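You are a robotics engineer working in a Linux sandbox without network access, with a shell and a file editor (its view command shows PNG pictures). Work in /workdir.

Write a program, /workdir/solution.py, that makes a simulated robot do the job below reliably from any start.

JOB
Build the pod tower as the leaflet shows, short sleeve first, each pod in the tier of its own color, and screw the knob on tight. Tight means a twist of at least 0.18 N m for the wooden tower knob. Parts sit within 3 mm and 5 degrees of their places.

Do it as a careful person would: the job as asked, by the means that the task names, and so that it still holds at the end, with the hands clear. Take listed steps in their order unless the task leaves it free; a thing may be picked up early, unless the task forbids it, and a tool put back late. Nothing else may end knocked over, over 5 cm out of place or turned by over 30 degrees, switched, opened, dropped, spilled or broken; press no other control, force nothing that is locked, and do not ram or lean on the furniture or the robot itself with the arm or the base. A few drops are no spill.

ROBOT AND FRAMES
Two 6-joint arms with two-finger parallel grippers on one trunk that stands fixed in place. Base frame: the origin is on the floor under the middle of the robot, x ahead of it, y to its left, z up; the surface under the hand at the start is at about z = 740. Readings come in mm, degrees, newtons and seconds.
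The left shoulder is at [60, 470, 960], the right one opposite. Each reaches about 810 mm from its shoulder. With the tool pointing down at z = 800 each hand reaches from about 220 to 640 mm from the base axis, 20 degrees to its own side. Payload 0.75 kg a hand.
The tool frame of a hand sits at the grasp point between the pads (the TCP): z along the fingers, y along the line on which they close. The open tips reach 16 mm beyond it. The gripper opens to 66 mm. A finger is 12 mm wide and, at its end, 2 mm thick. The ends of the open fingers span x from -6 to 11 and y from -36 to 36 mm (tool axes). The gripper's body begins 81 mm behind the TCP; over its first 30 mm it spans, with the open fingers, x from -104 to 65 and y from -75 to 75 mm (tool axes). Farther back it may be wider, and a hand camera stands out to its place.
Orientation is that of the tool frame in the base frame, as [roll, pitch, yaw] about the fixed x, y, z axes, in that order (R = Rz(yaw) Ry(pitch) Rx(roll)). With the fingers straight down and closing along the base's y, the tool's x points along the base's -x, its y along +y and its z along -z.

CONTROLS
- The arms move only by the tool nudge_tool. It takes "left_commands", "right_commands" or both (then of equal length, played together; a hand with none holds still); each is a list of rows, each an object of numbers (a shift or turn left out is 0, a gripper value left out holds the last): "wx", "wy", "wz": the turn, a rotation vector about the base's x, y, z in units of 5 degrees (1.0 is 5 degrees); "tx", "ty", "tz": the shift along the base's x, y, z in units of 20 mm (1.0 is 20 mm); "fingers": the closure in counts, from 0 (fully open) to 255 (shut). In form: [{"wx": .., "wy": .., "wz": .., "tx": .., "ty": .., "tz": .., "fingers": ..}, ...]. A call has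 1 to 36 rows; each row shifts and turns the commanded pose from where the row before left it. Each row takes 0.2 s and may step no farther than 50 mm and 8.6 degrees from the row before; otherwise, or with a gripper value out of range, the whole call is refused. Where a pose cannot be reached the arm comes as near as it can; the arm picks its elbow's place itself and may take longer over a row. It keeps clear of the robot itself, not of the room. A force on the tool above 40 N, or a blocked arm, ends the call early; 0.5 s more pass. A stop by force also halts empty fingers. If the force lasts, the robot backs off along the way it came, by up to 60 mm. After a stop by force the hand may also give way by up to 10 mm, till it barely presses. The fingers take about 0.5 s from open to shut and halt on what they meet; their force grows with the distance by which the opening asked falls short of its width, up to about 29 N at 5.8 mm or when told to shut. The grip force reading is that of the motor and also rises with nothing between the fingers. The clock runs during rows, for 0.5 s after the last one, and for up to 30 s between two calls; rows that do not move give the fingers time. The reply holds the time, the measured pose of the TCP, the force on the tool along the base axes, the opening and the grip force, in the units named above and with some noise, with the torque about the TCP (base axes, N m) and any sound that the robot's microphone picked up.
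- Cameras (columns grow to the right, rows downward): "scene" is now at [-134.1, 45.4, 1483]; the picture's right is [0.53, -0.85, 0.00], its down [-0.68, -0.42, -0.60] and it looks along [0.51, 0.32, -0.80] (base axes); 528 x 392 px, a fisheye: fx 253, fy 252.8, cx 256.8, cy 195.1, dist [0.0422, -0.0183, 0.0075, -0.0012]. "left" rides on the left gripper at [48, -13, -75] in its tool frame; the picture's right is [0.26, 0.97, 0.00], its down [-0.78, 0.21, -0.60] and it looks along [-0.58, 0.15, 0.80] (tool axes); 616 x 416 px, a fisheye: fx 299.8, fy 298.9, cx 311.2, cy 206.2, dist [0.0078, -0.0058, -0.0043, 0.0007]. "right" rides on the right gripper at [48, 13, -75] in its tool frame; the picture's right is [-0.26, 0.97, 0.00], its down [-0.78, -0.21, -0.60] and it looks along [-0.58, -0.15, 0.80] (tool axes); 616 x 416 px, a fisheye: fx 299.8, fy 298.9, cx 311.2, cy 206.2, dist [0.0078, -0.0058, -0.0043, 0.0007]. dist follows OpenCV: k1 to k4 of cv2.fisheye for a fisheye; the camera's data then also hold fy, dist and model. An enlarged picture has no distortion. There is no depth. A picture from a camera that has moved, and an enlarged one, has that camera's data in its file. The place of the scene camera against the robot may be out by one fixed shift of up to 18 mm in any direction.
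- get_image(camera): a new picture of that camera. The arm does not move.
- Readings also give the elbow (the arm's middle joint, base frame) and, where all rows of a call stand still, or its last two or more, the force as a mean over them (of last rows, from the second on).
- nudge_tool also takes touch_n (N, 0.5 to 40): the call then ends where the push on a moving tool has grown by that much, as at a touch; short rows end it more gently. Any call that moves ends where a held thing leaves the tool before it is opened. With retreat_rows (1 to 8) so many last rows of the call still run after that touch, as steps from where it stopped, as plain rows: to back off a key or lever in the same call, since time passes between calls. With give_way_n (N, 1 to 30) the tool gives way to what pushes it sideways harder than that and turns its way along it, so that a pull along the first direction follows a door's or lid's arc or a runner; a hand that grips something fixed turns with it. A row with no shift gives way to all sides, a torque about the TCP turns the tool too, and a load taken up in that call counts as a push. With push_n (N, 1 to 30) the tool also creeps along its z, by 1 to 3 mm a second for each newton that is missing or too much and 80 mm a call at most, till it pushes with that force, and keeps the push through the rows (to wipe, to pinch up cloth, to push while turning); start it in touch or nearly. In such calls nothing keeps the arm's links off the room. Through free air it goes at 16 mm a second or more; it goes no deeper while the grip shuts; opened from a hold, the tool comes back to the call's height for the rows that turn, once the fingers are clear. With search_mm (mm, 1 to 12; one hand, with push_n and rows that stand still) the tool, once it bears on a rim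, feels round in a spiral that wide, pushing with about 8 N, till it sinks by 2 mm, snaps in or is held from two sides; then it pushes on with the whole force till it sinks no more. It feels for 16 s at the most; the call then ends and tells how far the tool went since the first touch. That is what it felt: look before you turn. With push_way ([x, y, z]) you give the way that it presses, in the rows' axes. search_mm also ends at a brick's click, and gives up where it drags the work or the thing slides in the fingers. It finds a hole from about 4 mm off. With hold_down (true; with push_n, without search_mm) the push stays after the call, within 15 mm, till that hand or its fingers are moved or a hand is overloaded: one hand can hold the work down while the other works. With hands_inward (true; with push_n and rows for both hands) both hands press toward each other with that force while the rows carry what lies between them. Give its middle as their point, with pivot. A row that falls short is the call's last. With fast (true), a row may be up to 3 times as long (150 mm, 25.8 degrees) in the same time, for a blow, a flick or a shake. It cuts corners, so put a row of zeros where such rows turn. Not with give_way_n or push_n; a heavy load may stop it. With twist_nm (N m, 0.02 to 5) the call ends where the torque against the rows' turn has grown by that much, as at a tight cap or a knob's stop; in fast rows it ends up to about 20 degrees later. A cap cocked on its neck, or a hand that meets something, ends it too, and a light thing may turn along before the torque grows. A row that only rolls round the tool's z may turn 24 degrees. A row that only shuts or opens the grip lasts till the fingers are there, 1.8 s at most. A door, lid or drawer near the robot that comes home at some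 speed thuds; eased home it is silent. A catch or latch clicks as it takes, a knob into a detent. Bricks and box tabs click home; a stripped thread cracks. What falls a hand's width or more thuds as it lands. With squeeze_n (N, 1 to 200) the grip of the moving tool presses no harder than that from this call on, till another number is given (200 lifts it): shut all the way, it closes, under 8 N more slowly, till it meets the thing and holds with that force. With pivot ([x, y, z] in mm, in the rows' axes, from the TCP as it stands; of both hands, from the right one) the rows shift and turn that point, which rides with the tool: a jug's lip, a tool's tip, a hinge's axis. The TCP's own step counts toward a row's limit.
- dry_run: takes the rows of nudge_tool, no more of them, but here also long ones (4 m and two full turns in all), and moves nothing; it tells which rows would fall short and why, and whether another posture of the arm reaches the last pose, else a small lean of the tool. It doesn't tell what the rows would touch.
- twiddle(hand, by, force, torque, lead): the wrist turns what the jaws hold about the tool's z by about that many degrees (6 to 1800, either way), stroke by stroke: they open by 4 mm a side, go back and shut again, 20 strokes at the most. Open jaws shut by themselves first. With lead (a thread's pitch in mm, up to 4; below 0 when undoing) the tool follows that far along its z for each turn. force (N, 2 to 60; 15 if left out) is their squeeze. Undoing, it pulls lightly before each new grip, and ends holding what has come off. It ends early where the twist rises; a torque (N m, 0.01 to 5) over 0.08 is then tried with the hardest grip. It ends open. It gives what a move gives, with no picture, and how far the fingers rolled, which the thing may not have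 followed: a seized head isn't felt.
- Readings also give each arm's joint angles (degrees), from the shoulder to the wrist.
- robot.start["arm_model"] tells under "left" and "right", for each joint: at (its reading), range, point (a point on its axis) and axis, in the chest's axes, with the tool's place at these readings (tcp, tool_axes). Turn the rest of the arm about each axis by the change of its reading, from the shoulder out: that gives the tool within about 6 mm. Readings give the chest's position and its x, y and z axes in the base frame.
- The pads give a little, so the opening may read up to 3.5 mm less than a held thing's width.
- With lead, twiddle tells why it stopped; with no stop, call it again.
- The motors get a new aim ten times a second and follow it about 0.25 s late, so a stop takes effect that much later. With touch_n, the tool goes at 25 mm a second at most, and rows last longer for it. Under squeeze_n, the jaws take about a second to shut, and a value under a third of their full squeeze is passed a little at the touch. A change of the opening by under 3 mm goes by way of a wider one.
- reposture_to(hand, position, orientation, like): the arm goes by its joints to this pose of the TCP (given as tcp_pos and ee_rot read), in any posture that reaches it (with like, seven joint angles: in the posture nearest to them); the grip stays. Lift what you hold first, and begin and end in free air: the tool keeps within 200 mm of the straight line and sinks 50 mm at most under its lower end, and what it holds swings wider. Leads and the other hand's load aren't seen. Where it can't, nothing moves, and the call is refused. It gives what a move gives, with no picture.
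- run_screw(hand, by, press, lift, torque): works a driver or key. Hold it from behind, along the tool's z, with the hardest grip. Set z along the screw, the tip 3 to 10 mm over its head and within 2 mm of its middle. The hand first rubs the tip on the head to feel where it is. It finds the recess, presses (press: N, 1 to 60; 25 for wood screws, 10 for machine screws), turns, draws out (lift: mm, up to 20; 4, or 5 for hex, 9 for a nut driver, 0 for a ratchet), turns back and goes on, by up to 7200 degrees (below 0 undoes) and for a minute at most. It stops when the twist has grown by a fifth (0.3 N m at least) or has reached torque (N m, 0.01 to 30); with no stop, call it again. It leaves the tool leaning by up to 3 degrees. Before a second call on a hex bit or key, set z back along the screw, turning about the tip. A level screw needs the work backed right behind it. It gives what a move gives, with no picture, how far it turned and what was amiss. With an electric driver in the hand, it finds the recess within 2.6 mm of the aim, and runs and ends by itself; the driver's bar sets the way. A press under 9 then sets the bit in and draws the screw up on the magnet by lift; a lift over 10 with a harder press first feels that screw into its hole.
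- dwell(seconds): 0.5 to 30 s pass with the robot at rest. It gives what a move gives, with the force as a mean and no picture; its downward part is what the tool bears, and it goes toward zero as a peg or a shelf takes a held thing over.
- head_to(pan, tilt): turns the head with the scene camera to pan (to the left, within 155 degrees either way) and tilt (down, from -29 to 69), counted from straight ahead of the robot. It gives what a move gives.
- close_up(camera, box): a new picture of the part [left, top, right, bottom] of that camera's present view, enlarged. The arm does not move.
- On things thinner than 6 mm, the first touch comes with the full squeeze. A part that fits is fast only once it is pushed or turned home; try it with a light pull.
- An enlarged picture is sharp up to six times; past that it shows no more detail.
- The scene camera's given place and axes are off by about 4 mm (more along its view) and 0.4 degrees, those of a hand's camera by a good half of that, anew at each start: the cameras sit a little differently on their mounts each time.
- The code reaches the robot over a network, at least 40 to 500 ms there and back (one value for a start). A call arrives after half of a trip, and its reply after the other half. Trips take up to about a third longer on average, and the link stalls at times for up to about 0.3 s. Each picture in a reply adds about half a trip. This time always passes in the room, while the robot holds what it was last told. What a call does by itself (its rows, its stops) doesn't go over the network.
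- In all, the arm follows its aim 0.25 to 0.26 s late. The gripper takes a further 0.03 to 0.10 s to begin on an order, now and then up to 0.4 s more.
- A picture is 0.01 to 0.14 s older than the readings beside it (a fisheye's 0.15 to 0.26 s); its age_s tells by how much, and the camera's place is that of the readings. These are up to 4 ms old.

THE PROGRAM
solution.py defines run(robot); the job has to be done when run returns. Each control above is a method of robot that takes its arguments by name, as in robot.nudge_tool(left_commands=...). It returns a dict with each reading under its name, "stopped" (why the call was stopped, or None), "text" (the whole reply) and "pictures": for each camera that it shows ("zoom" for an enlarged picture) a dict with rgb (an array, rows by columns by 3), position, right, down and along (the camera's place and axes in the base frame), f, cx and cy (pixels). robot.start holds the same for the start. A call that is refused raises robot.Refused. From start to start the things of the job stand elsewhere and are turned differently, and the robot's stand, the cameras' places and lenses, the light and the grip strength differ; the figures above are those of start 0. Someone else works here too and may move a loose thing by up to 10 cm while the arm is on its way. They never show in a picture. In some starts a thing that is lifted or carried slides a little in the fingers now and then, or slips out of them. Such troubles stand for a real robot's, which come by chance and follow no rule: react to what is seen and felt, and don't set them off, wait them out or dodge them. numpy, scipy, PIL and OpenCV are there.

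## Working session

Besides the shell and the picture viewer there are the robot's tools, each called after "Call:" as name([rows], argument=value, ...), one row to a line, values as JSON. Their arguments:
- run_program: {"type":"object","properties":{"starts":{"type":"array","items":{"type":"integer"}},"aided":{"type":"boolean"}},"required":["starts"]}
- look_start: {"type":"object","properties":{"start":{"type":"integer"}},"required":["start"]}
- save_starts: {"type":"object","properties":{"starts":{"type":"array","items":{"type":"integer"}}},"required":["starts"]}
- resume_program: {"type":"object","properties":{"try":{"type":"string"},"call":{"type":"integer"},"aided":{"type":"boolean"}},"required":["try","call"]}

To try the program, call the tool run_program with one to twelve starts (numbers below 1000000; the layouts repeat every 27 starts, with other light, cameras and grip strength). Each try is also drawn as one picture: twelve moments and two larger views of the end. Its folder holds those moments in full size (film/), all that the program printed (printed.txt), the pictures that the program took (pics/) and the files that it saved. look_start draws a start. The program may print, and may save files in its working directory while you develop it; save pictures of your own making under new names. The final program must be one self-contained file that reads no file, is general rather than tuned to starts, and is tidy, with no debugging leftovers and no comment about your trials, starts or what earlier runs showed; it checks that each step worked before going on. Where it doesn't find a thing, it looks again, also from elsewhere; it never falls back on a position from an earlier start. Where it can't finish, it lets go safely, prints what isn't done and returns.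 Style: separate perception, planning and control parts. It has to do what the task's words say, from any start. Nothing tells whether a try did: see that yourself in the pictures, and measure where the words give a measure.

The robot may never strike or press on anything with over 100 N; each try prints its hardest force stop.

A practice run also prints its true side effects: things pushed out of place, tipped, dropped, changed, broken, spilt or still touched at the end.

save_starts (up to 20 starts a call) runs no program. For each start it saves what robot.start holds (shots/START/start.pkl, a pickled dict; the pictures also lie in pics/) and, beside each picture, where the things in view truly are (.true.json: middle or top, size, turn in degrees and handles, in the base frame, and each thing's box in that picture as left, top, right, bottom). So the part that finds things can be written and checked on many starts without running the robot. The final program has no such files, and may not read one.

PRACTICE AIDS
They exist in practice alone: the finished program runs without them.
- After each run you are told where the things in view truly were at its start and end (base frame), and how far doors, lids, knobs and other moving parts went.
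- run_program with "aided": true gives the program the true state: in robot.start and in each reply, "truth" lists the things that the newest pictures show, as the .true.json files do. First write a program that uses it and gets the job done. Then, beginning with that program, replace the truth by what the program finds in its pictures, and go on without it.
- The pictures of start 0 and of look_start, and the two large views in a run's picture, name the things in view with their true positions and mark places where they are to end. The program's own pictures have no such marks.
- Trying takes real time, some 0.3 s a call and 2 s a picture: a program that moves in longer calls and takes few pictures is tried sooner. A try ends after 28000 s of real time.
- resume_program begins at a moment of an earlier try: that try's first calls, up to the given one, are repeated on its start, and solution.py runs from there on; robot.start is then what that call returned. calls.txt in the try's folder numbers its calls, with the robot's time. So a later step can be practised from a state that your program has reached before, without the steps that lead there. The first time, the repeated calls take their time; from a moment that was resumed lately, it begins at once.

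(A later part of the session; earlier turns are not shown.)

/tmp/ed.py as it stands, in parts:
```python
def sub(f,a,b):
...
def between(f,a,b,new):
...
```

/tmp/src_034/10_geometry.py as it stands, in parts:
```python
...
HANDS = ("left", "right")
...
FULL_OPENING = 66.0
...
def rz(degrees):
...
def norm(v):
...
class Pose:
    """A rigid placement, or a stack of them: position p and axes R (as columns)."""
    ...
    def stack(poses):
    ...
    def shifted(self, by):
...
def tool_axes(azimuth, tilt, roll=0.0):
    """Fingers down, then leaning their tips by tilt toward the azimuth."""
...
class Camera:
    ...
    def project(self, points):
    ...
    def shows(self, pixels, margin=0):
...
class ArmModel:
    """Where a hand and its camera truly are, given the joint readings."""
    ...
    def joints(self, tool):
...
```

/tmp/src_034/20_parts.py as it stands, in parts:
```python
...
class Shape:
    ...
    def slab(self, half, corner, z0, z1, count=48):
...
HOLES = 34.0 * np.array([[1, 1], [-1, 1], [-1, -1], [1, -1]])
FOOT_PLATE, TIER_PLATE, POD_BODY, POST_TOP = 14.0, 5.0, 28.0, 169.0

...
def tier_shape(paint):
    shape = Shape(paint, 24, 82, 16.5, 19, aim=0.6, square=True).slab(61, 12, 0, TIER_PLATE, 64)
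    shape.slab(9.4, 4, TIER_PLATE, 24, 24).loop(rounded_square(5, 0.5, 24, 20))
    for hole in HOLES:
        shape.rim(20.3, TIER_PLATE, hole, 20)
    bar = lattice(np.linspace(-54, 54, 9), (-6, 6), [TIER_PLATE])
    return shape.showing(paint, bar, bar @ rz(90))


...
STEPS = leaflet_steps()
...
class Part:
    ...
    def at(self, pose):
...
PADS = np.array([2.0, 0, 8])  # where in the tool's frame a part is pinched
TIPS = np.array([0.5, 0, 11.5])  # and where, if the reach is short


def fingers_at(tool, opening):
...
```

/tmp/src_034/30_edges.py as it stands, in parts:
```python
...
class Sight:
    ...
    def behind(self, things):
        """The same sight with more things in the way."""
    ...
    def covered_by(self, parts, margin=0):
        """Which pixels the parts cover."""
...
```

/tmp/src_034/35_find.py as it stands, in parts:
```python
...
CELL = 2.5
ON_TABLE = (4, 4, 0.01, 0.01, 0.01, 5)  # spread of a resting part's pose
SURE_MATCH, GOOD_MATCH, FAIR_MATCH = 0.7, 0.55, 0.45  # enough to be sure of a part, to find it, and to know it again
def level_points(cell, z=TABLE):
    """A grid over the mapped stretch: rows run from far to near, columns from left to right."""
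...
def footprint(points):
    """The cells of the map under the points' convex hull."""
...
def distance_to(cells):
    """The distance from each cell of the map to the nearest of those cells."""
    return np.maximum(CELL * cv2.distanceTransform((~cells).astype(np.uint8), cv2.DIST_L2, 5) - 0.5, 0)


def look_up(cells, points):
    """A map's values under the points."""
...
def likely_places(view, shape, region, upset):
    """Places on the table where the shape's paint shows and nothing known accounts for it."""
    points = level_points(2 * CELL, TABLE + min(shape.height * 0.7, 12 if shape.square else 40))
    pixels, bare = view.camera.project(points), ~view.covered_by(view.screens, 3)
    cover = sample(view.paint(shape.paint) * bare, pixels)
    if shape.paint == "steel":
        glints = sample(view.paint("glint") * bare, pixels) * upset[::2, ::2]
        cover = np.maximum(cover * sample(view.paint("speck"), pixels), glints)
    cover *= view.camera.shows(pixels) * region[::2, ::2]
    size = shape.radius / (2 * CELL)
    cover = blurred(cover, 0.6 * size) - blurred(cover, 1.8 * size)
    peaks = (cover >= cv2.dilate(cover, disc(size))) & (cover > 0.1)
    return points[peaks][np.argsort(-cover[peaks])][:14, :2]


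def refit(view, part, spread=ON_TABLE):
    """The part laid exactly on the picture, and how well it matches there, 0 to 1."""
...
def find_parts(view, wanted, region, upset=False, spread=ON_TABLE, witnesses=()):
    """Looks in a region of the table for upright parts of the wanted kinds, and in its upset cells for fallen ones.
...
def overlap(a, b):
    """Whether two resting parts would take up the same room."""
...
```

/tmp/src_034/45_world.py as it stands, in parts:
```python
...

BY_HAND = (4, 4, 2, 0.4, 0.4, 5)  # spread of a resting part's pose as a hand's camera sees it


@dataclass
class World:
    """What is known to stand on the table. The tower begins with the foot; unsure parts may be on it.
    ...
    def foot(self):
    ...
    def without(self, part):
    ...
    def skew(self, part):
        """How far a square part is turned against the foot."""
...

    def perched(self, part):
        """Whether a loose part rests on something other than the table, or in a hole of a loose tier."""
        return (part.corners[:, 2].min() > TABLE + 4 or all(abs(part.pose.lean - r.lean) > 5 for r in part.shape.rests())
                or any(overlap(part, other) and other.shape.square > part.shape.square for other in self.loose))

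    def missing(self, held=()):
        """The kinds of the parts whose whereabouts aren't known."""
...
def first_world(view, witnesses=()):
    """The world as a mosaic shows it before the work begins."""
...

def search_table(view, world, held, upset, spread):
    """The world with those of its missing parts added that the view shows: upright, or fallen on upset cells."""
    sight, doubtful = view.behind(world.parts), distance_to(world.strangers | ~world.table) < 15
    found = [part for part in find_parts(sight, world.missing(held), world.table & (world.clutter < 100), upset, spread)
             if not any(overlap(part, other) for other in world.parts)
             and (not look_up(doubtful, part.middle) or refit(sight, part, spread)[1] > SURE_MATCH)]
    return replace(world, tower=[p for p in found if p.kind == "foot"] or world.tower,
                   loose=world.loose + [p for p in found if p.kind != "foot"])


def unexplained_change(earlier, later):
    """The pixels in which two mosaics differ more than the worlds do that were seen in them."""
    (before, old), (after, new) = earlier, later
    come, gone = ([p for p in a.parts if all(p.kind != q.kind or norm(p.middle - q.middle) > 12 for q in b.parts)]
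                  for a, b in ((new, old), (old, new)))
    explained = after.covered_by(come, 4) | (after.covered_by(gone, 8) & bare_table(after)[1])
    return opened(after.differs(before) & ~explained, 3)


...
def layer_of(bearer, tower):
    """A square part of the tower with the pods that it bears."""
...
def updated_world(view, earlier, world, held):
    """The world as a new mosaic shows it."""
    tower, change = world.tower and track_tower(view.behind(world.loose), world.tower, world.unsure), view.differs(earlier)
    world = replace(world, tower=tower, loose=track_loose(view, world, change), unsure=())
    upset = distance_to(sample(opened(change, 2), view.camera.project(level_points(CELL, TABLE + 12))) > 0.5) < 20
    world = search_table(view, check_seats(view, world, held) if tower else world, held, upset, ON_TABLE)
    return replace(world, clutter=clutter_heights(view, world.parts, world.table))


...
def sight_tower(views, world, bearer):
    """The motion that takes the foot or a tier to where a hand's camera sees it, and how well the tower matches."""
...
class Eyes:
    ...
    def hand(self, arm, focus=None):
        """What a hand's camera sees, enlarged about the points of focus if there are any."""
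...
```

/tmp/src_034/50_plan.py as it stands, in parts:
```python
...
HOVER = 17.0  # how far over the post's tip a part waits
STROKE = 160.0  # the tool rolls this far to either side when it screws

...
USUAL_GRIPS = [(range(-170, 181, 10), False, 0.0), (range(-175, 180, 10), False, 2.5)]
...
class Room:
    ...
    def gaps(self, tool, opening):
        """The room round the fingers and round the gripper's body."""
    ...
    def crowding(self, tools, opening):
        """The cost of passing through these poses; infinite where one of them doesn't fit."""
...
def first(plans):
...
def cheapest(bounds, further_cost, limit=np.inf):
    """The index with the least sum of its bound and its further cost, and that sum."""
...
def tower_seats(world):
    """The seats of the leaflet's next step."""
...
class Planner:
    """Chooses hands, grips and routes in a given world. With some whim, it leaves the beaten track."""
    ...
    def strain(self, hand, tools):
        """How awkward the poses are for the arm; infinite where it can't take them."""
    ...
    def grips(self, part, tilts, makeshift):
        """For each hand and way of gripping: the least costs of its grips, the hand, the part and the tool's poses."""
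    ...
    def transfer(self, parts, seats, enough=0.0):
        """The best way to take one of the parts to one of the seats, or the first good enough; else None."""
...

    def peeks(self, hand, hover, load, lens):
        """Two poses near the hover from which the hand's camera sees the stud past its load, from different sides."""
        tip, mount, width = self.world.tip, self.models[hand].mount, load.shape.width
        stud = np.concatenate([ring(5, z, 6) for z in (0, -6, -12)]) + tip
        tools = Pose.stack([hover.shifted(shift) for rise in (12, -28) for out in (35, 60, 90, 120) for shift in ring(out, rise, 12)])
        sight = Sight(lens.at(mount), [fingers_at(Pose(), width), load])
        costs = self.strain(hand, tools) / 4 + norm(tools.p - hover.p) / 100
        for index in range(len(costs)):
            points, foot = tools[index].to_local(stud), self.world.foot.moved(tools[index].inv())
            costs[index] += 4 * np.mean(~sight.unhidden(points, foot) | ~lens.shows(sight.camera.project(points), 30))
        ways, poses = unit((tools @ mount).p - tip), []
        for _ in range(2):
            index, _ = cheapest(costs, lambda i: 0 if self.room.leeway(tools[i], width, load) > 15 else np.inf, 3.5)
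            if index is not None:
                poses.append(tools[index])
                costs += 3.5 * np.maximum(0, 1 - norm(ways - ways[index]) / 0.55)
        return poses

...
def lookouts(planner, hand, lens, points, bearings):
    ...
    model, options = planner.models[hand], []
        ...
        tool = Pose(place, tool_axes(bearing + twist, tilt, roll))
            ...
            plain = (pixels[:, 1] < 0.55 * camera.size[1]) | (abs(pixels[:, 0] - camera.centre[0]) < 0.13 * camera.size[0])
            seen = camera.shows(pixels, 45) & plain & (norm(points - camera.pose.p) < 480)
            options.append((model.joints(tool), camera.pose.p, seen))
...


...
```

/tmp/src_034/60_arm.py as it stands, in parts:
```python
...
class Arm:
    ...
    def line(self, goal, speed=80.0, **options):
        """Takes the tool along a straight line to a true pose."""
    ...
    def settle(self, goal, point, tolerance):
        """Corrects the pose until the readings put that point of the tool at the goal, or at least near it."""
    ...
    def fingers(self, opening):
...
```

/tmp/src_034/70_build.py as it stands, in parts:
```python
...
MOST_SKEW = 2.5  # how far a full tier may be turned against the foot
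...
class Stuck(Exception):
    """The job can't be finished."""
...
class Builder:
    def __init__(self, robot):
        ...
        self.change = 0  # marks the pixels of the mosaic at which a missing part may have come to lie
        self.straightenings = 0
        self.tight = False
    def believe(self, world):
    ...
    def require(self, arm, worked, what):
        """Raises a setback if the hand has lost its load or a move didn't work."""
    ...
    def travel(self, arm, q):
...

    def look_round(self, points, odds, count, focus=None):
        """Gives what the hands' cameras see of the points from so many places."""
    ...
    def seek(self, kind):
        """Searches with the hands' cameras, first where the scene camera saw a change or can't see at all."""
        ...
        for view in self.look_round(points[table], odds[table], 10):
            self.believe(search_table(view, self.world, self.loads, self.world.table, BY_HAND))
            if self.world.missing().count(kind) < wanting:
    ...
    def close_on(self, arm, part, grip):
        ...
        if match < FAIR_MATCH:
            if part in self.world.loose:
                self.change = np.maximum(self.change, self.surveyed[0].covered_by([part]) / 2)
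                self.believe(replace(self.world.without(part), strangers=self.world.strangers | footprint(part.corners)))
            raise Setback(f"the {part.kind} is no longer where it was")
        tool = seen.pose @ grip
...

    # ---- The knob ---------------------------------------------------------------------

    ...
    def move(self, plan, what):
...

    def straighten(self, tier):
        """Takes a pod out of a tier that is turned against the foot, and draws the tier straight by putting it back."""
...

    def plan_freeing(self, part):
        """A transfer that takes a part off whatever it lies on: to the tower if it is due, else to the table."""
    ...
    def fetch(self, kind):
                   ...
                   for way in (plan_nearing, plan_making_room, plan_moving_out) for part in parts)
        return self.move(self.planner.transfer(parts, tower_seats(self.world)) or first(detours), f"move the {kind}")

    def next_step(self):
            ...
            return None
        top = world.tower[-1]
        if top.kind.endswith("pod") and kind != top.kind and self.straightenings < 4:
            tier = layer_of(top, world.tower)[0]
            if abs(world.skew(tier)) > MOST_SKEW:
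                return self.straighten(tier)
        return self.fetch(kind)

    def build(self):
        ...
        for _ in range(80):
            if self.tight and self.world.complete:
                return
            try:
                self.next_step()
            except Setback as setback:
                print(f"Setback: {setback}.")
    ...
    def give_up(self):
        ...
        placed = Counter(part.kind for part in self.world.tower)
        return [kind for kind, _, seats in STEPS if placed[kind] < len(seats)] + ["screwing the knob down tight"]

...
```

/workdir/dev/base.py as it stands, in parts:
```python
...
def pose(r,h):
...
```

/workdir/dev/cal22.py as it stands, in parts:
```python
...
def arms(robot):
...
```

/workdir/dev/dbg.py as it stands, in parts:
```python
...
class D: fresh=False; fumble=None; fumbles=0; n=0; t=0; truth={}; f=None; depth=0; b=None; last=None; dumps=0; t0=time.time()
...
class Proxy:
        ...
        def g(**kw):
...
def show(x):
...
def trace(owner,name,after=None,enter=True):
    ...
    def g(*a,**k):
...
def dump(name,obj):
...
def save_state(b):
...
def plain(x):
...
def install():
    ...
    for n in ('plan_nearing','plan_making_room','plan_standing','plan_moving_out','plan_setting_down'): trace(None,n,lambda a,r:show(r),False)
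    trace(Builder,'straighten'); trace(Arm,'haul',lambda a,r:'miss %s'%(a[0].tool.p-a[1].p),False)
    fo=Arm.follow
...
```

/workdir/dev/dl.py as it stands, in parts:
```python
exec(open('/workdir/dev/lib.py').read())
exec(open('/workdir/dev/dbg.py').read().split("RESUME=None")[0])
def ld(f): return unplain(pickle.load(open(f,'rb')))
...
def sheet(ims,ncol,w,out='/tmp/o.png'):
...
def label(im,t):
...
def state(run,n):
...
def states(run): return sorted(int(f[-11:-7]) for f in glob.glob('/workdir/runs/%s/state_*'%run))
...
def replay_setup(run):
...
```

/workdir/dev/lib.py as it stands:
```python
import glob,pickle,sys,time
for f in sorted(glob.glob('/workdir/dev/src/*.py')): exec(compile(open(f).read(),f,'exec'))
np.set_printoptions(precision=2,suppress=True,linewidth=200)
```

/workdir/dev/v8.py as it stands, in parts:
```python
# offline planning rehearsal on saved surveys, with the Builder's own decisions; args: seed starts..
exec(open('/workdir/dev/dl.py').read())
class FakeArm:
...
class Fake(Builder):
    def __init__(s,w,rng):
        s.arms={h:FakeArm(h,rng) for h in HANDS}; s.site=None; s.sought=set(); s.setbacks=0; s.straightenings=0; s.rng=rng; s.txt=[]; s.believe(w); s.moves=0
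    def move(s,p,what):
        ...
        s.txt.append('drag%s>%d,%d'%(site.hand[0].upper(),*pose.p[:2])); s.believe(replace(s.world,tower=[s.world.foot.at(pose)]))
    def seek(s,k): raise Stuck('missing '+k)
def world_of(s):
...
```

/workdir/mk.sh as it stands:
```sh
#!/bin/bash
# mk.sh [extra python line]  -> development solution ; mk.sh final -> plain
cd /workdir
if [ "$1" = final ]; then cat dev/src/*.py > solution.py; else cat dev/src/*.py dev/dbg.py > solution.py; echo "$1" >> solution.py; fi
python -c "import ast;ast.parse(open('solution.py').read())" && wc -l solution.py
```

View /tmp/o.png

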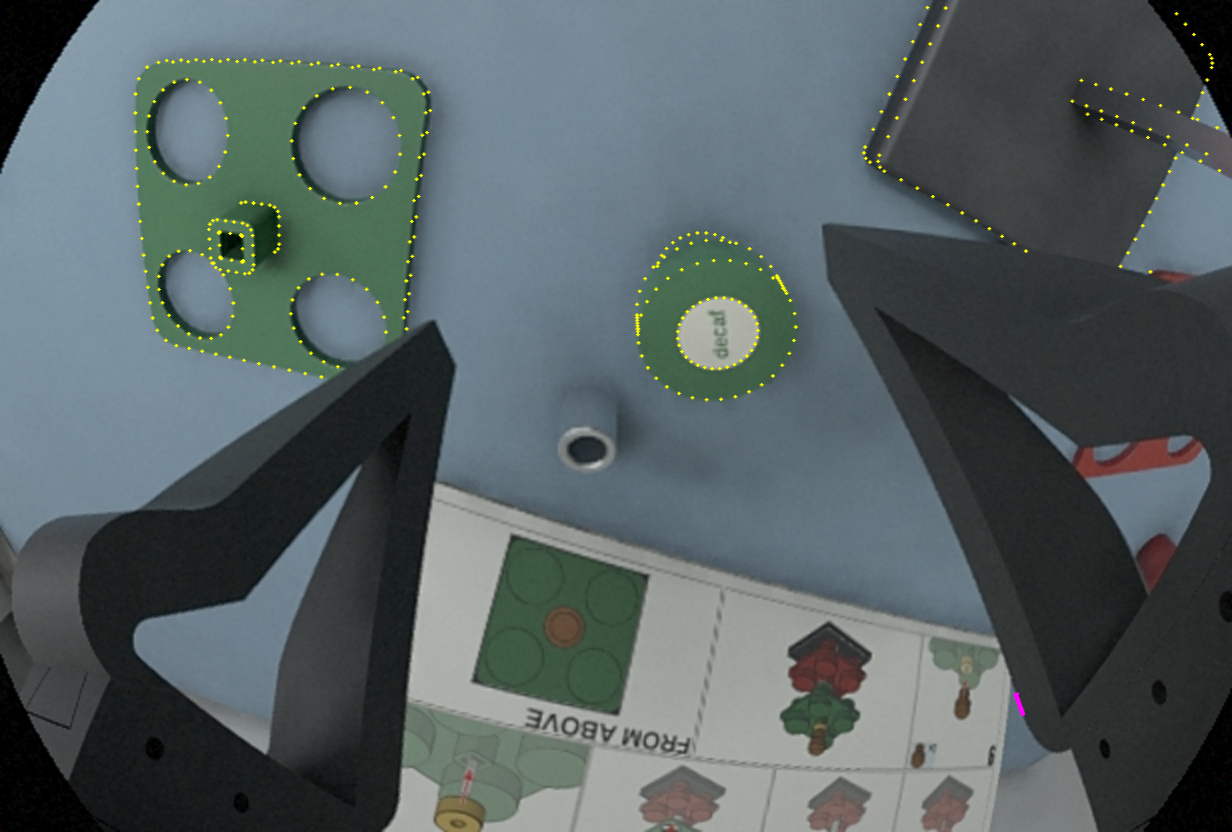

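```bash
cd /workdir && cat > /tmp/t17.py <<'EOF'
exec(open('/workdir/dev/dl.py').read())
models,corr,ms,wit,cams=replay_setup(sys.argv[1])
v=ms[0](); w=first_world(v,wit); ims=[]
for k,m in enumerate(ms[1:]):
    v2=m(); w=updated_world(v2,v,w,[]); v=v2; print(k,len(w.tower),show(w.foot),'%.1f'%w.foot.pose.yaw,['%.1f'%w.skew(p) for p in w.tower[1:] if p.shape.square],len(w.loose),w.missing())
    if len(w.tower)>2:
        c=v.camera.project(w.foot.pose.p+[0,0,70]); ims.append(label(cv2.resize(cv2.getRectSubPix(np.clip((v.camera.rgb/255.)**0.6*255,0,255).astype(np.uint8),(240,300),tuple(c.tolist())),None,fx=2,fy=2),str(k)))
sheet(ims[:15],5,270)
EOF
python /tmp/t17.py 034_start124 2>/dev/null
```

```text
0 1 foot@[510.3  29.9 740. ] 3.2 [] 14 []
1 1 foot@[510.3  29.9 740. ] 3.2 [] 14 []
2 1 foot@[396.   71.7 740. ] 1.3 [] 14 []
3 2 foot@[396.1  71.8 740. ] 1.3 [] 13 []
4 3 foot@[396.1  71.8 740. ] 1.3 ['0.2'] 12 []
5 4 foot@[397.1  71.4 740. ] 1.4 ['0.5'] 11 []
6 5 foot@[397.   71.3 740. ] 1.3 ['0.5'] 10 []
7 6 foot@[397.4  71.9 740. ] 1.1 ['1.5'] 9 []
8 7 foot@[396.3  72.3 740. ] 1.6 ['-6.3'] 8 []
9 7 foot@[396.4  72.1 740. ] 1.6 ['-6.5'] 8 []
10 7 foot@[396.4  72.2 740. ] 1.7 ['-6.6'] 8 []
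11 7 foot@[396.4  72.2 740. ] 1.7 ['-6.6'] 8 []
12 7 foot@[396.4  72.2 740. ] 1.6 ['-6.5'] 8 []
13 8 foot@[396.5  72.1 740. ] 1.6 ['-6.4'] 7 []
14 9 foot@[396.1  72.  740. ] 1.6 ['-6.4', '0.7'] 6 []
15 10 foot@[395.7  72.4 740. ] 1.5 ['-6.2', '-1.2'] 5 []
16 11 foot@[395.9  72.4 740. ] 1.7 ['-6.4', '-0.6'] 4 []
17 12 foot@[395.9  72.5 740. ] 1.8 ['-6.2', '-0.4'] 3 []
18 13 foot@[395.9  72.5 740. ] 1.6 ['-6.2', '-0.2'] 2 []
19 14 foot@[396.   72.5 740. ] 1.7 ['-6.1', '-0.2'] 1 []
20 15 foot@[395.3  72.5 740. ] 1.7 ['-6.7', '-1.0'] 0 []
```

View /tmp/o.png

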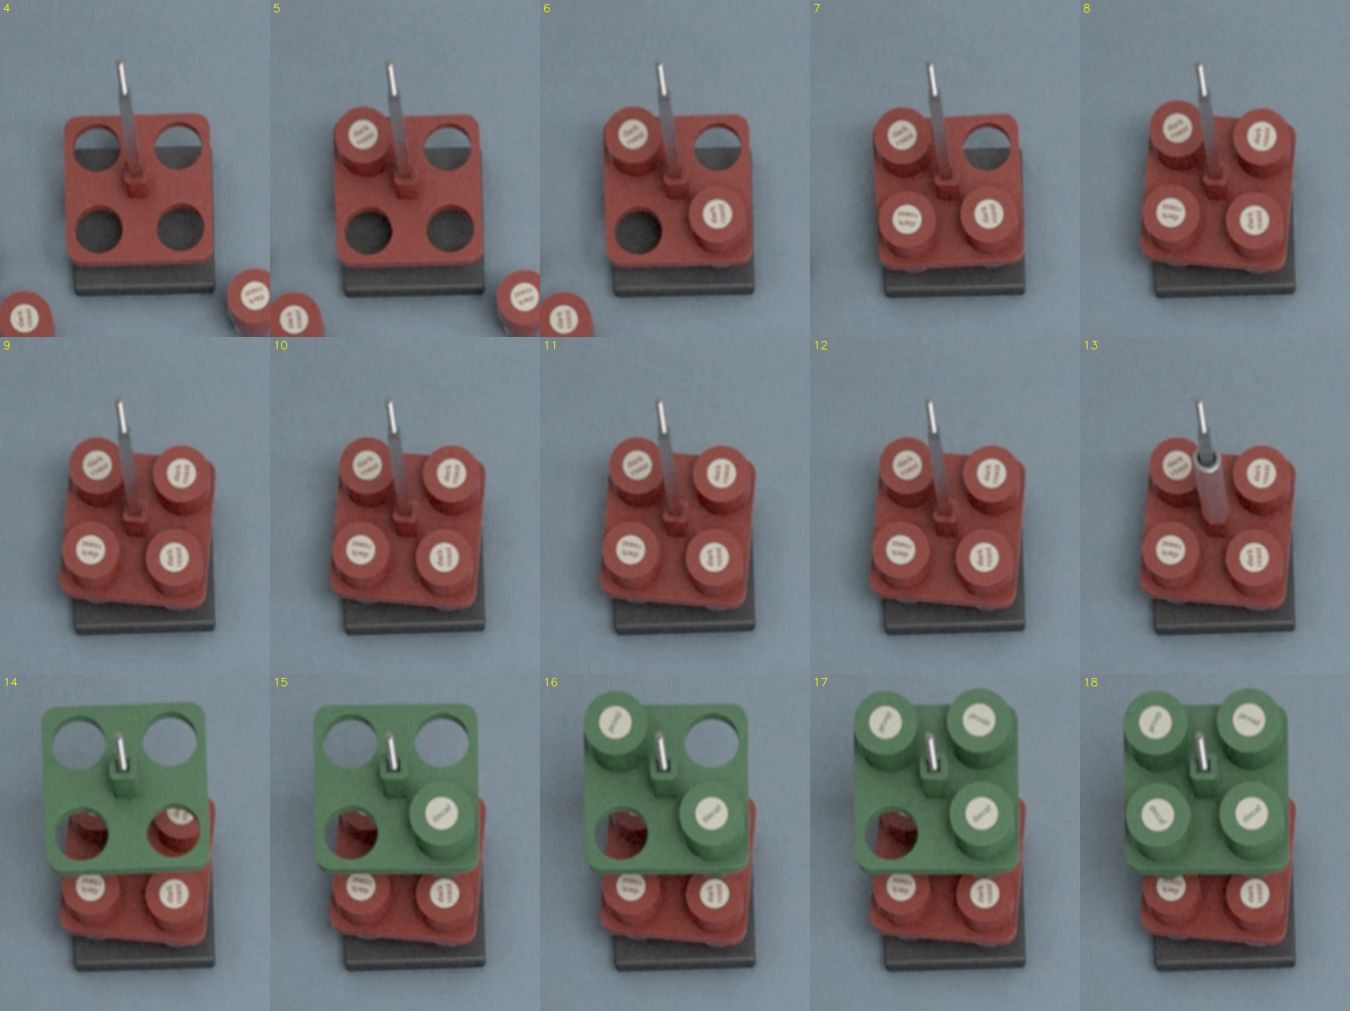

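```bash
cd /workdir && cat > /tmp/t18.py <<'EOF'
exec(open('/workdir/dev/dl.py').read())
if not os.path.exists('/tmp/w124.pkl'):
    models,corr,ms,wit,cams=replay_setup('034_start124')
    v=ms[0](); w=first_world(v,wit)
    for k,m in enumerate(ms[1:10]):
        v2=m(); w=updated_world(v2,v,w,[]); v=v2
    pickle.dump(plain((w,{h:m.__dict__ for h,m in models.items()})),open('/tmp/w124.pkl','wb'))
w,md=ld('/tmp/w124.pkl'); models={h:ArmModel(h) for h in HANDS}
for h in HANDS: models[h].__dict__.update(md[h])
tier=w.tower[2]
for pod in layer_of(tier,w.tower)[1:]:
    w2=replace(w.without(pod),loose=[pod,*w.loose]); pl=Planner(w2,models); print(show(pod),[s.pose.p for s in tower_seats(w2)],show(pl.transfer([pod],tower_seats(w2))))
    for b,h,p,tools in sorted(pl.grips(pod,*USUAL_GRIPS[0][:2]),key=lambda g:g[0].min())[:2]:
        print(h,[(round(b[i],1),np.round(pl.room.gaps(tools[i],64),1).tolist()) for i in np.argsort(b)[:8]])
EOF
python /tmp/t18.py 2>/dev/null; grep -h -A3 "straighten" runs/03[012]*/log.txt runs/029*/log.txt | cut -c1-170 | head -30; cat runs/034_start124/calls.txt | awk '{printf "%s:%s:%s ", $1,$2,substr($4,1,1)}' | tr ' ' '\n' | sed -n 225,290p | tr '\n' ' '
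```

```text
red pod@[433.  103.4 759. ] [array([433. , 103.4, 759. ])] None
left [(np.float64(0.0), [0.0, 2.0]), (np.float64(0.0), [0.0, 2.0]), (np.float64(0.0), [0.0, 2.0]), (np.float64(0.0), [0.0, 2.0]), (np.float64(0.0), [0.0, 2.0]), (np.float64(0.0), [2.0, 5.0]), (np.float64(0.0), [0.0, 3.0]), (np.float64(0.0), [2.5, 0.0])]
left [(np.float64(0.0), [0.0, 0.0]), (np.float64(0.0), [1.6, 9.5]), (np.float64(0.0), [0.0, 0.0]), (np.float64(0.0), [1.6, 2.0]), (np.float64(0.0), [1.6, 10.5]), (np.float64(0.0), [1.6, 0.0]), (np.float64(0.0), [1.6, 0.0]), (np.float64(0.0), [1.6, 2.0])]
red pod@[359.7  41.2 759. ] [array([359.7,  41.2, 759. ])] None
left [(np.float64(0.0), [0.0, 2.0]), (np.float64(0.0), [2.0, 3.0]), (np.float64(0.0), [0.0, 2.0]), (np.float64(0.0), [2.5, 0.0]), (np.float64(0.0), [0.0, 2.0]), (np.float64(0.0), [2.5, 2.0]), (np.float64(0.0), [0.0, 0.0]), (np.float64(0.0), [2.5, 2.0])]
left [(np.float64(0.0), [0.0, 0.7]), (np.float64(0.0), [0.0, 0.0]), (np.float64(0.0), [0.0, 1.2]), (np.float64(0.0), [0.0, 0.0]), (np.float64(0.0), [1.6, 0.0]), (np.float64(0.0), [1.6, 0.0]), (np.float64(0.0), [0.0, 0.0]), (np.float64(0.0), [1.6, 0.0])]
red pod@[365.2 109.  759. ] [array([365.2, 109. , 759. ])] None
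left [(np.float64(0.0), [2.5, 0.0]), (np.float64(0.0), [2.5, 0.0]), (np.float64(0.0), [2.5, 2.0]), (np.float64(0.0), [2.5, 5.0]), (np.float64(0.0), [2.5, 0.0]), (np.float64(0.0), [0.0, 0.0]), (np.float64(0.0), [2.5, 2.0]), (np.float64(0.0), [0.0, 2.0])]
left [(np.float64(0.0), [1.6, 2.0]), (np.float64(0.0), [0.0, 0.0]), (np.float64(0.0), [1.6, 2.0]), (np.float64(0.0), [1.6, 0.0]), (np.float64(0.0), [0.0, 2.0]), (np.float64(0.0), [1.6, 10.0]), (np.float64(0.0), [0.0, 2.0]), (np.float64(0.0), [1.6, 12.0])]
red pod@[427.4  35.6 759. ] [array([427.4,  35.6, 759. ])] None
left [(np.float64(0.0), [1.6, 0.0]), (np.float64(0.0), [1.6, 0.0]), (np.float64(0.0), [0.0, 1.2]), (np.float64(0.0), [1.6, 0.0]), (np.float64(0.0), [1.6, 0.0]), (np.float64(0.0), [1.6, 0.0]), (np.float64(0.0), [0.0, 0.7]), (np.float64(0.0), [0.0, 0.0])]
left [(np.float64(0.1), [0.9, 0.0]), (np.float64(0.1), [0.9, 0.0]), (np.float64(0.1), [0.9, 0.0]), (np.float64(0.1), [0.9, 0.0]), (np.float64(0.1), [0.0, 0.0]), (np.float64(0.1), [0.0, 0.0]), (np.float64(0.1), [0.9, 0.0]), (np.float64(0.1), [0.0, 0.0])]
 381   977 straighten red tier@[363.7 -90.3 782. ]
 384   977 survey  => tower 7 loose 8 missing [] | foot err [-0.4 -0.3 -0. ] yaw -0.0 skews ['3.1/3.0'] (3s)
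 384   977 straighten red tier@[363.6 -90.3 782. ]
 387   977 survey  => tower 7 loose 8 missing [] | foot err [-0.3 -0.3 -0. ] yaw -0.1 skews ['3.2/3.0'] (3s)
 387   977 straighten red tier@[363.7 -90.3 782. ]
 390   977 survey  => tower 7 loose 8 missing [] | foot err [-0.4 -0.3 -0. ] yaw -0.2 skews ['3.3/3.0'] (2s)
 390   977 straighten red tier@[363.6 -90.3 782. ]
 393   977 survey  => tower 7 loose 8 missing [] | foot err [-0.4 -0.3 -0. ] yaw -0.2 skews ['3.2/3.0'] (2s)
 393   977 pick T(long sleeve@[387.6 129.2 740. ] tilt30 cost0.4 Pl(left post [363.6 -90.3 806. ] rel0))
 396  1014   sight_part long sleeve@[387.6 129.2 740. ] => 0.77 moved [-0.1  0.  -0.3] err [-2.5 -0.8 -0.3] 
--
 303   661 straighten red tier@[365.2  73.9 782. ]
 306   661 survey  => tower 7 loose 8 missing [] | foot err [-0.8 -3.1  0. ] yaw 0.3 skews ['-2.6/-2.0'] (2s)
 306   661 straighten red tier@[365.2  73.9 782. ]
 309   661 survey  => tower 7 loose 8 missing [] | foot err [-0.8 -3.1  0. ] yaw 0.3 skews ['-2.5/-2.0'] (2s)
 309   661 pick T(long sleeve@[434.8 327.7 740. ] tilt0 cost0.1 Pl(left post [365.2  73.9 806. ] rel0))
 312   678   sight_part long sleeve@[434.8 327.7 740. ] => 0.95 moved [ 0.6  0.9 -0.2] err [-1.6 -2.4 -0.2] 
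--
 302   739 straighten red tier@[381.7  86.  782. ]
 305   739 survey  => tower 7 loose 8 missing [] | foot err [-0.3  1.  -0. ] yaw -0.4 skews ['-3.0/-3.0'] (2s)
 305   739 straighten red tier@[381.7  86.  782. ]
 308   739 survey  => tower 7 loose 8 missing [] | foot err [-0.3  1.  -0. ] yaw -0.4 skews ['-3.0/-3.0'] (2s)
 308   739 straighten red tier@[381.7  86.  782. ]
 311   739 survey  => tower 7 loose 8 missing [] | foot err [-0.3  1.  -0. ] yaw -0.4 skews ['-2.9/-3.0'] (2s)
 311   739 straighten red tier@[381.7  86.  782. ]
 314   739 survey  => tower 7 loose 8 missing [] | foot err [-0.3  1.  -0. ] yaw -0.4 skews ['-2.9/-3.0'] (2s)
 314   739 pick T(long sleeve@[453. -91. 740.] tilt30 cost0.4 Pl(right post [381.7  86.  806. ] rel0))
 317   770   sight_part long sleeve@[453. -91. 740.] => 0.81 moved [ 0.6  1.4 -1. ] err [-0.5  2.3 -1. ] 
--
 632  1345 straighten red tier@[412.7  97.6 782. ]
225:499.2:n 226:499.5:g 227:502.3:n 228:503.2:n 229:504.1:n 230:505.1:n 231:505.9:n 232:508.8:n 233:509.7:n 234:510.6:n 235:511.5:n 236:512.4:n 237:513.6:n 238:515.7:n 239:520.3:n 240:520.5:c 241:520.8:c 242:521.1:c 243:524.1:n 244:532.0:n 245:533.5:n 246:533.7:g 247:536.2:n 248:537.3:n 249:538.2:n 250:539.4:n 251:541.0:n 252:543.1:n 253:549.5:n 254:549.8:g 255:552.6:n 256:553.5:n 257:556.0:n 258:557.0:n 259:558.1:n 260:559.0:n 261:559.9:n 262:561.1:n 263:563.2:n 264:569.1:n 265:569.3:c 266:569.6:c 267:569.9:c 268:576.6:c 269:576.9:c 270:577.1:c 271:580.5:c 272:580.8:c 273:581.1:c 274:584.4:c 275:584.7:c 276:585.0:c 277:588.5:c 278:588.8:c 279:589.0:c 280:591.9:n 281:597.8:n 282:598.0:g 283:600.6:n 284:601.9:n 285:602.8:n 286:603.7:n 287:605.2:n 288:607.4:n 289:610.6:n 290:610.8:c 
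```

```bash
cd /workdir && cat /tmp/ed.py && cat > /tmp/e1.py <<'EOF'
exec(open('/tmp/ed.py').read())
sub('35_find.py','''    return np.maximum(CELL * cv2.distanceTransform((~cells).astype(np.uint8), cv2.DIST_L2, 5) - 0.5, 0)''',
'''    steps = cv2.distanceTransform((~cells).astype(np.uint8), cv2.DIST_L2, 5)
    return np.maximum(CELL * np.minimum(steps, cells.size) - 0.5, 0)''')
sub('35_find.py','[:14, :2]','[:24, :2]')
between('45_world.py','def search_table','def unexplained_change','''def search_table(view, world, held, upset=None):
    """The world with those of its missing parts added that the view shows.

    A mosaic is searched for fallen parts only on the upset cells, a hand's view all over the table nearby.
    """
    region, spread = world.table & (world.clutter < 100), ON_TABLE
    if upset is None:
        region = upset = region & (norm(level_points(CELL) - view.camera.pose.p) < HAND_SIGHT)
        spread = BY_HAND
    sight, doubtful = view.behind(world.parts), distance_to(world.strangers | ~world.table) < 15
    found = [part for part in find_parts(sight, world.missing(held), region, upset, spread)
             if not any(overlap(part, other) for other in world.parts)
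             and (not look_up(doubtful, part.middle) or refit(sight, part, spread)[1] > SURE_MATCH)]
    return replace(world, tower=[p for p in found if p.kind == "foot"] or world.tower,
                   loose=world.loose + [p for p in found if p.kind != "foot"])


''')
sub('45_world.py','held, upset, ON_TABLE)','held, upset)')
sub('45_world.py','''as a hand's camera sees it


@dataclass''','''as a hand's camera sees it
HAND_SIGHT = 480.0  # how far a hand's camera makes out a small part


@dataclass''')
sub('50_plan.py','camera.pose.p) < 480)','camera.pose.p) < HAND_SIGHT)')
sub('70_build.py','self.loads, self.world.table, BY_HAND))','self.loads))')
EOF
python /tmp/e1.py && sed -n '/^def search_table/,/^def unexplained/p' dev/src/45_world.py | tail -5; for f in runs/0{28,29,30,31}*/log.txt; do grep "survey" $f | grep "tower 1[45] " | sed -E 's/.*tower (1[45]).*skews (\[[^]]*\]).*/\1\2/' | tail -2 | tr '\n' ' '; echo; done | grep 15
```

```text
def sub(f,a,b):
    f='/workdir/dev/src/'+f if not f.startswith('/') else f
    s=open(f).read(); assert s.count(a)==1,(f,s.count(a),a[:80]); open(f,'w').write(s.replace(a,b))
def between(f,a,b,new):
    f='/workdir/dev/src/'+f if not f.startswith('/') else f
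    s=open(f).read(); i=s.index(a); j=len(s) if b is None else s.index(b,i); open(f,'w').write(s[:i]+new+s[j:])
    return replace(world, tower=[p for p in found if p.kind == "foot"] or world.tower,
                   loose=world.loose + [p for p in found if p.kind != "foot"])


def unexplained_change(earlier, later):
14['1.5/1.0', '-0.1/-1.0'] 15['0.7/1.0', '-1.1/-1.0'] 
14['-0.8/0.0', '-0.0/0.0'] 15['-1.5/-1.0', '-0.9/0.0'] 
14['1.3/0.0', '-1.0/-1.0'] 15['0.4/0.0', '-1.9/-2.0'] 
14['-1.1/0.0', '-0.2/1.0'] 15['-2.5/-1.0', '-1.8/-1.0'] 
14['1.7/1.0', '0.5/0.0'] 15['1.1/1.0', '0.1/0.0'] 
14['-2.5/-3.0', '-2.1/-2.0'] 15['-3.0/-2.0', '-2.8/-2.0'] grep: runs/028*/log.txt: No such file or directory
```

```bash
cd /workdir && cat > /tmp/e2.py <<'EOF'
exec(open('/tmp/ed.py').read())
sub('20_parts.py','FOOT_PLATE, TIER_PLATE, POD_BODY, POST_TOP = 14.0, 5.0, 28.0, 169.0','FOOT_PLATE, TIER_PLATE, TIER_HALF, POD_BODY, POST_TOP = 14.0, 5.0, 61.0, 28.0, 169.0')
sub('20_parts.py','.slab(61, 12, 0, TIER_PLATE, 64)','.slab(TIER_HALF, 12, 0, TIER_PLATE, 64)')
sub('50_plan.py','''    def peeks(self''','''    def squaring(self, tier):
        """The hand, tool pose and way in with which both open fingers press a tier in line with the foot; or None."""
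        options = []
        for side, tilt, (roll, front) in itertools.product(range(0, 360, 90), range(15, 66, 5), FINGER_FRONTS.items()):
            azimuth = self.world.foot.pose.yaw + side
            axes, inward = tool_axes(azimuth, tilt, roll), rz(azimuth)[:, 0]
            tool = Pose(tier.pose.p - TIER_HALF * inward - axes @ front, axes)
            options += [(hand, tool, inward) for hand in HANDS if self.room.gaps(tool, FULL_OPENING)[1] > 15]
        ways = [Pose.stack([tool.shifted(-back * inward) for back in STAND_OFFS]) for _, tool, inward in options]
        bounds = [self.strain(hand, way).mean() + abs(way.R[0, 2, 2] + 0.8) for (hand, _, _), way in zip(options, ways)]
        index, _ = cheapest(bounds + self.dice.random(len(bounds)) * self.whim,
                            lambda i: self.room.crowding(ways[i], FULL_OPENING))
        return None if index is None else options[index]

    def peeks(self''')
sub('50_plan.py','''STROKE = 160.0''','''STAND_OFFS = (40.0, 16.0)  # how far from a tier's side the fingers wait to look, and to press
STROKE = 160.0''')
sub('20_parts.py','''TIPS = np.array([0.5, 0, 11.5])  # and where, if the reach is short
''','''TIPS = np.array([0.5, 0, 11.5])  # and where, if the reach is short
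FINGER_FRONTS = {0: np.array([-5.8, 0, 9]), 180: np.array([9.5, 0, 9])}  # for each roll, where the fingers press
''')
between('70_build.py','    def straighten(self','    def plan_freeing','')
sub('70_build.py','''    # ---- The knob ---''','''    def square_up(self, hand, tool, inward):
        """Presses both open fingers against a tier's side, which turns it in line with the foot."""
        arm, (far, near) = self.arms[hand], STAND_OFFS
        self.squarings += 1
        arm.fingers(FULL_OPENING)
        self.travel(arm, arm.model.joints(tool.shifted(-far * inward)))
        motion, match = sight_tower([self.eyes.hand(arm).behind(self.world.loose)], self.world, self.world.foot)
        self.require(arm, match > FAIR_MATCH, "find the tower where it was")
        tool = motion @ tool
        lined_up = arm.settle(tool.shifted(-near * inward), PADS, 1.5)
        if lined_up:
            arm.line(tool.shifted((2 + self.squarings) * inward), 15, rest=2, contact=True)
        self.require(arm, arm.line(tool.shifted(-far * inward), 40) and lined_up, "square the tier")

    # ---- The knob ---''')
sub('70_build.py','''        top = world.tower[-1]
        if top.kind.endswith("pod") and kind != top.kind and self.straightenings < 4:
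            tier = layer_of(top, world.tower)[0]
            if abs(world.skew(tier)) > MOST_SKEW:
                return self.straighten(tier)
''','''        askew = world.askew(MOST_SKEW) if not kind.endswith("pod") and self.squarings < 5 else []
        if plan := first(self.planner.squaring(tier) for tier in askew):
            return self.square_up(*plan)
''')
sub('70_build.py','self.straightenings = 0','self.squarings = 0')
sub('45_world.py','''    def perched(self''','''    def askew(self, limit):
        """The tiers in the tower that are turned against the foot by more than the limit."""
        return [part for part in self.tower if part.shape.square and abs(self.skew(part)) > limit]

    def perched(self''')
sub('70_build.py','''            if self.tight and self.world.complete:
                return
''','''            if self.tight and self.world.complete:
                if self.world.askew(5):
                    raise Stuck("a tier is turned against the foot")
                return
''')
sub('70_build.py','''        return [kind for kind, _, seats in STEPS if placed[kind] < len(seats)] + ["screwing the knob down tight"]''',
'''        return ([kind for kind, _, seats in STEPS if placed[kind] < len(seats)]
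                + [f"squaring the {tier.kind}" for tier in self.world.askew(5)]
                + ["screwing the knob down tight"] * (not (self.tight and self.world.complete)))''')
sub('70_build.py','''            if part in self.world.loose:
                self.change = np.maximum(self.change, self.surveyed[0].covered_by([part]) / 2)
                self.believe(replace(self.world.without(part), strangers=self.world.strangers | footprint(part.corners)))
''','''            if part in self.world.loose:
                self.doubt(part)
''')
sub('70_build.py','''    def look_round(self''','''    def doubt(self, part):
        """Forgets where a loose part was thought to be, so that it has to be found anew."""
        self.change = np.maximum(self.change, self.surveyed[0].covered_by([part]) / 2)
        self.believe(replace(self.world.without(part), strangers=self.world.strangers | footprint(part.corners)))

    def look_round(self''')
sub('70_build.py','''        return self.move(self.planner.transfer(parts, tower_seats(self.world)) or first(detours), f"move the {kind}")''',
'''        plan = self.planner.transfer(parts, tower_seats(self.world)) or first(detours)
        if plan is None and self.setbacks % 2:
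            for part in parts:
                self.doubt(part)
        return self.move(plan, f"move the {kind}")''')
sub('/workdir/dev/dbg.py',"trace(Builder,'straighten')","trace(Builder,'square_up'); trace(Builder,'doubt')")
sub('/workdir/dev/v8.py',"s.straightenings=0","s.squarings=0")
sub('/workdir/dev/v8.py',"    def seek(s,k)","    def doubt(s,p): pass\n    def seek(s,k)")
EOF
python /tmp/e2.py && cat dev/lib.py | head -20 && cat > /tmp/t18.py <<'EOF'
exec(open('/workdir/dev/dl.py').read())
w,md=ld('/tmp/w124.pkl'); models={h:ArmModel(h) for h in HANDS}
for h in HANDS: models[h].__dict__.update(md[h])
t0=time.time(); p=Planner(w,models).squaring(w.tower[2]); print(show(p),time.time()-t0)
for run in sorted(glob.glob('runs/03[01]_*')):
    run=run[5:]; out=[]
    for n in states(run):
        st=state(run,n); w=st['world']
        if len(w.tower) in (7,13):
            for t in [p for p in w.tower[1:] if p.shape.square]:
                t=t.at(Pose(t.pose.p,t.pose.R@rz(6))); pl=Planner(replace(w,tower=[t if p.kind==t.kind else p for p in w.tower]),st['models']); p=pl.squaring(t)
                out.append('%d%s:'%(len(w.tower),t.kind[0])+('None' if p is None else '%s%.0f/%.1f'%(p[0][0],180-p[1].lean,pl.strain(p[0],p[1]))))
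    print(run,*dict.fromkeys(out))
EOF
python /tmp/t18.py
```

```text
import glob,pickle,sys,time
for f in sorted(glob.glob('/workdir/dev/src/*.py')): exec(compile(open(f).read(),f,'exec'))
np.set_printoptions(precision=2,suppress=True,linewidth=200)
[right P[398.3   1.8 786.9] t30 [-0.  1.  0.]] 0.1339724063873291
030_start100
030_start101
030_start102 7r:r30/0.1 7r:r20/0.0 7r:l15/0.6 7r:r35/0.1
030_start103 7r:l20/0.0
030_start104 7r:r20/0.0
030_start105
030_start106 7r:l35/0.1
030_start107
031_start108 7r:r20/0.0 13r:l35/0.2 13g:r30/0.0
031_start109 7r:r15/0.0 13r:l35/0.1 13g:l35/0.0
031_start110 7r:l15/0.0 13r:l30/0.0 13g:r30/0.0
031_start111 7r:r35/0.1 13r:r35/0.1 13g:r35/0.0
031_start112 7r:r35/0.1 13r:r35/0.1 13g:r35/0.0
031_start113 7r:l35/0.1 13r:l35/0.1 13g:l35/0.1
```

```bash
cd /workdir && cat > /tmp/t19.py <<'EOF'
exec(open('/workdir/dev/dl.py').read())
from types import SimpleNamespace as NS
models,corr,ms,wit,cams=replay_setup('034_start124')
v=ms[0](); w=first_world(v,wit)
for k,m in enumerate(ms[1:10]):
    v2=m(); w=updated_world(v2,v,w,[]); v=v2
os.chdir('/workdir/runs/034_start124'); D.n=267
save_state(NS(world=w,arms={h:NS(model=m,load=None) for h,m in models.items()},eyes=NS(correction=corr),surveyed=(v,w),margin=25.0))
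EOF
python /tmp/t19.py && ls runs/034_start124 && ./mk.sh "RESUME='/workdir/runs/034_start124/state_0267.pkl.gz'; LIMIT=680"
```

```text
calls.txt
film
film.png
pics
printed.txt
solution.py
state_0267.pkl.gz
2671 solution.py
```

Call:
resume_program(try="034_start124", call=267, aided=true)

```text
start 124: the program ran to its end; ended at 708 s after 66 calls; force stops 0; side effects: tower tier1 is still touched; picture: runs/035_start124/film.png
truly, at the start (base frame, mm): pod tower foot middle [441.0, 26.0, 824.0], turned 3.0 degrees; short spacer sleeve middle [291.0, 91.0, 754.0], turned 166.0 degrees; red tower tier middle [555.0, 215.0, 752.0], turned 72.0 degrees; dark roast pod middle [285.0, 170.0, 762.0], turned 6.0 degrees; dark roast pod middle [304.0, -24.0, 762.0], turned 110.0 degrees; dark roast pod middle [611.0, 32.0, 762.0], turned 170.0 degrees; dark roast pod middle [425.0, 291.0, 762.0], turned -92.0 degrees; long spacer sleeve middle [264.0, -108.0, 767.0], turned -144.0 degrees; green tower tier middle [525.0, -140.0, 752.0], turned -6.0 degrees; decaf pod middle [333.0, -197.0, 762.0], turned 170.0 degrees; decaf pod middle [466.0, 407.0, 762.0], turned 158.0 degrees; decaf pod middle [323.0, 322.0, 762.0], turned -146.0 degrees; decaf pod middle [469.0, -304.0, 762.0], turned 95.0 degrees; brass ferrule middle [299.0, -266.0, 746.0], turned -38.0 degrees; wooden tower knob middle [420.0, 159.0, 757.0], turned 39.0 degrees; whole shallot middle [322.0, -451.0, 755.0], turned -20.0 degrees
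truly, at the end (base frame, mm): pod tower foot middle [391.0, 75.0, 824.0], turned 2.0 degrees; red tower tier middle [390.0, 75.0, 794.0], turned 91.0 degrees; dark roast pod middle [355.0, 109.0, 782.0], turned 84.0 degrees; dark roast pod middle [356.0, 40.0, 782.0], turned 10.0 degrees; dark roast pod middle [425.0, 42.0, 782.0], turned -2.0 degrees; dark roast pod middle [424.0, 111.0, 782.0], turned -55.0 degrees; long spacer sleeve middle [391.0, 76.0, 833.0], turned 98.0 degrees; green tower tier middle [526.0, -196.0, 760.0], turned -72.0 degrees; decaf pod middle [333.0, -197.0, 762.0], turned 170.0 degrees; decaf pod middle [466.0, 407.0, 762.0], turned 158.0 degrees; decaf pod middle [323.0, 322.0, 762.0], turned -146.0 degrees; decaf pod middle [469.0, -304.0, 762.0], turned 95.0 degrees; brass ferrule middle [299.0, -266.0, 746.0], turned -38.0 degrees; wooden tower knob middle [514.0, 342.0, 757.0], turned 84.0 degrees; rosemary carton middle [470.0, -445.0, 751.0], turned -5.0 degrees; whole shallot middle [322.0, -451.0, 755.0], turned -20.0 degrees
truly, parts that move: brown mailer left front ear turns from 90 (shut) to 0 (open) degrees: -0 at the start, -0 to -0 on the way, -0 at the end
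~~~~~~~~~~^^^^^^^^^^^^^^^^^^^^^^^^^^^^^^^^^^^^^^^^^^^^^^^^^^^^^^^^^^^^^^^^^^^^^^^^^^^^^^^^^^^^^^^
  File "solution.py", line 2642, in follow
    q0=s.q; _,aim,slack=s.rows_along(path); r=fo(s,path,rest,contact,**o)
                                              ~~^^^^^^^^^^^^^^^^^^^^^^^^^
  File "solution.py", line 1893, in follow
    self.note(self.robot.nudge_tool(**{self.hand + "_commands": rows[begin:begin + 36]}, **options))
              ~~~~~~~~~~~~~~~~~~~~~^^^^^^^^^^^^^^^^^^^^^^^^^^^^^^^^^^^^^^^^^^^^^^^^^^^^^^^^^^^^^^^^
  File "solution.py", line 2505, in g
    if D.t>LIMIT: raise Stuck('dev time limit')
                  ^^^^^^^^^^^^^^^^^^^^^^^^^^^^^
<run_path>.Stuck: dev time limit
```

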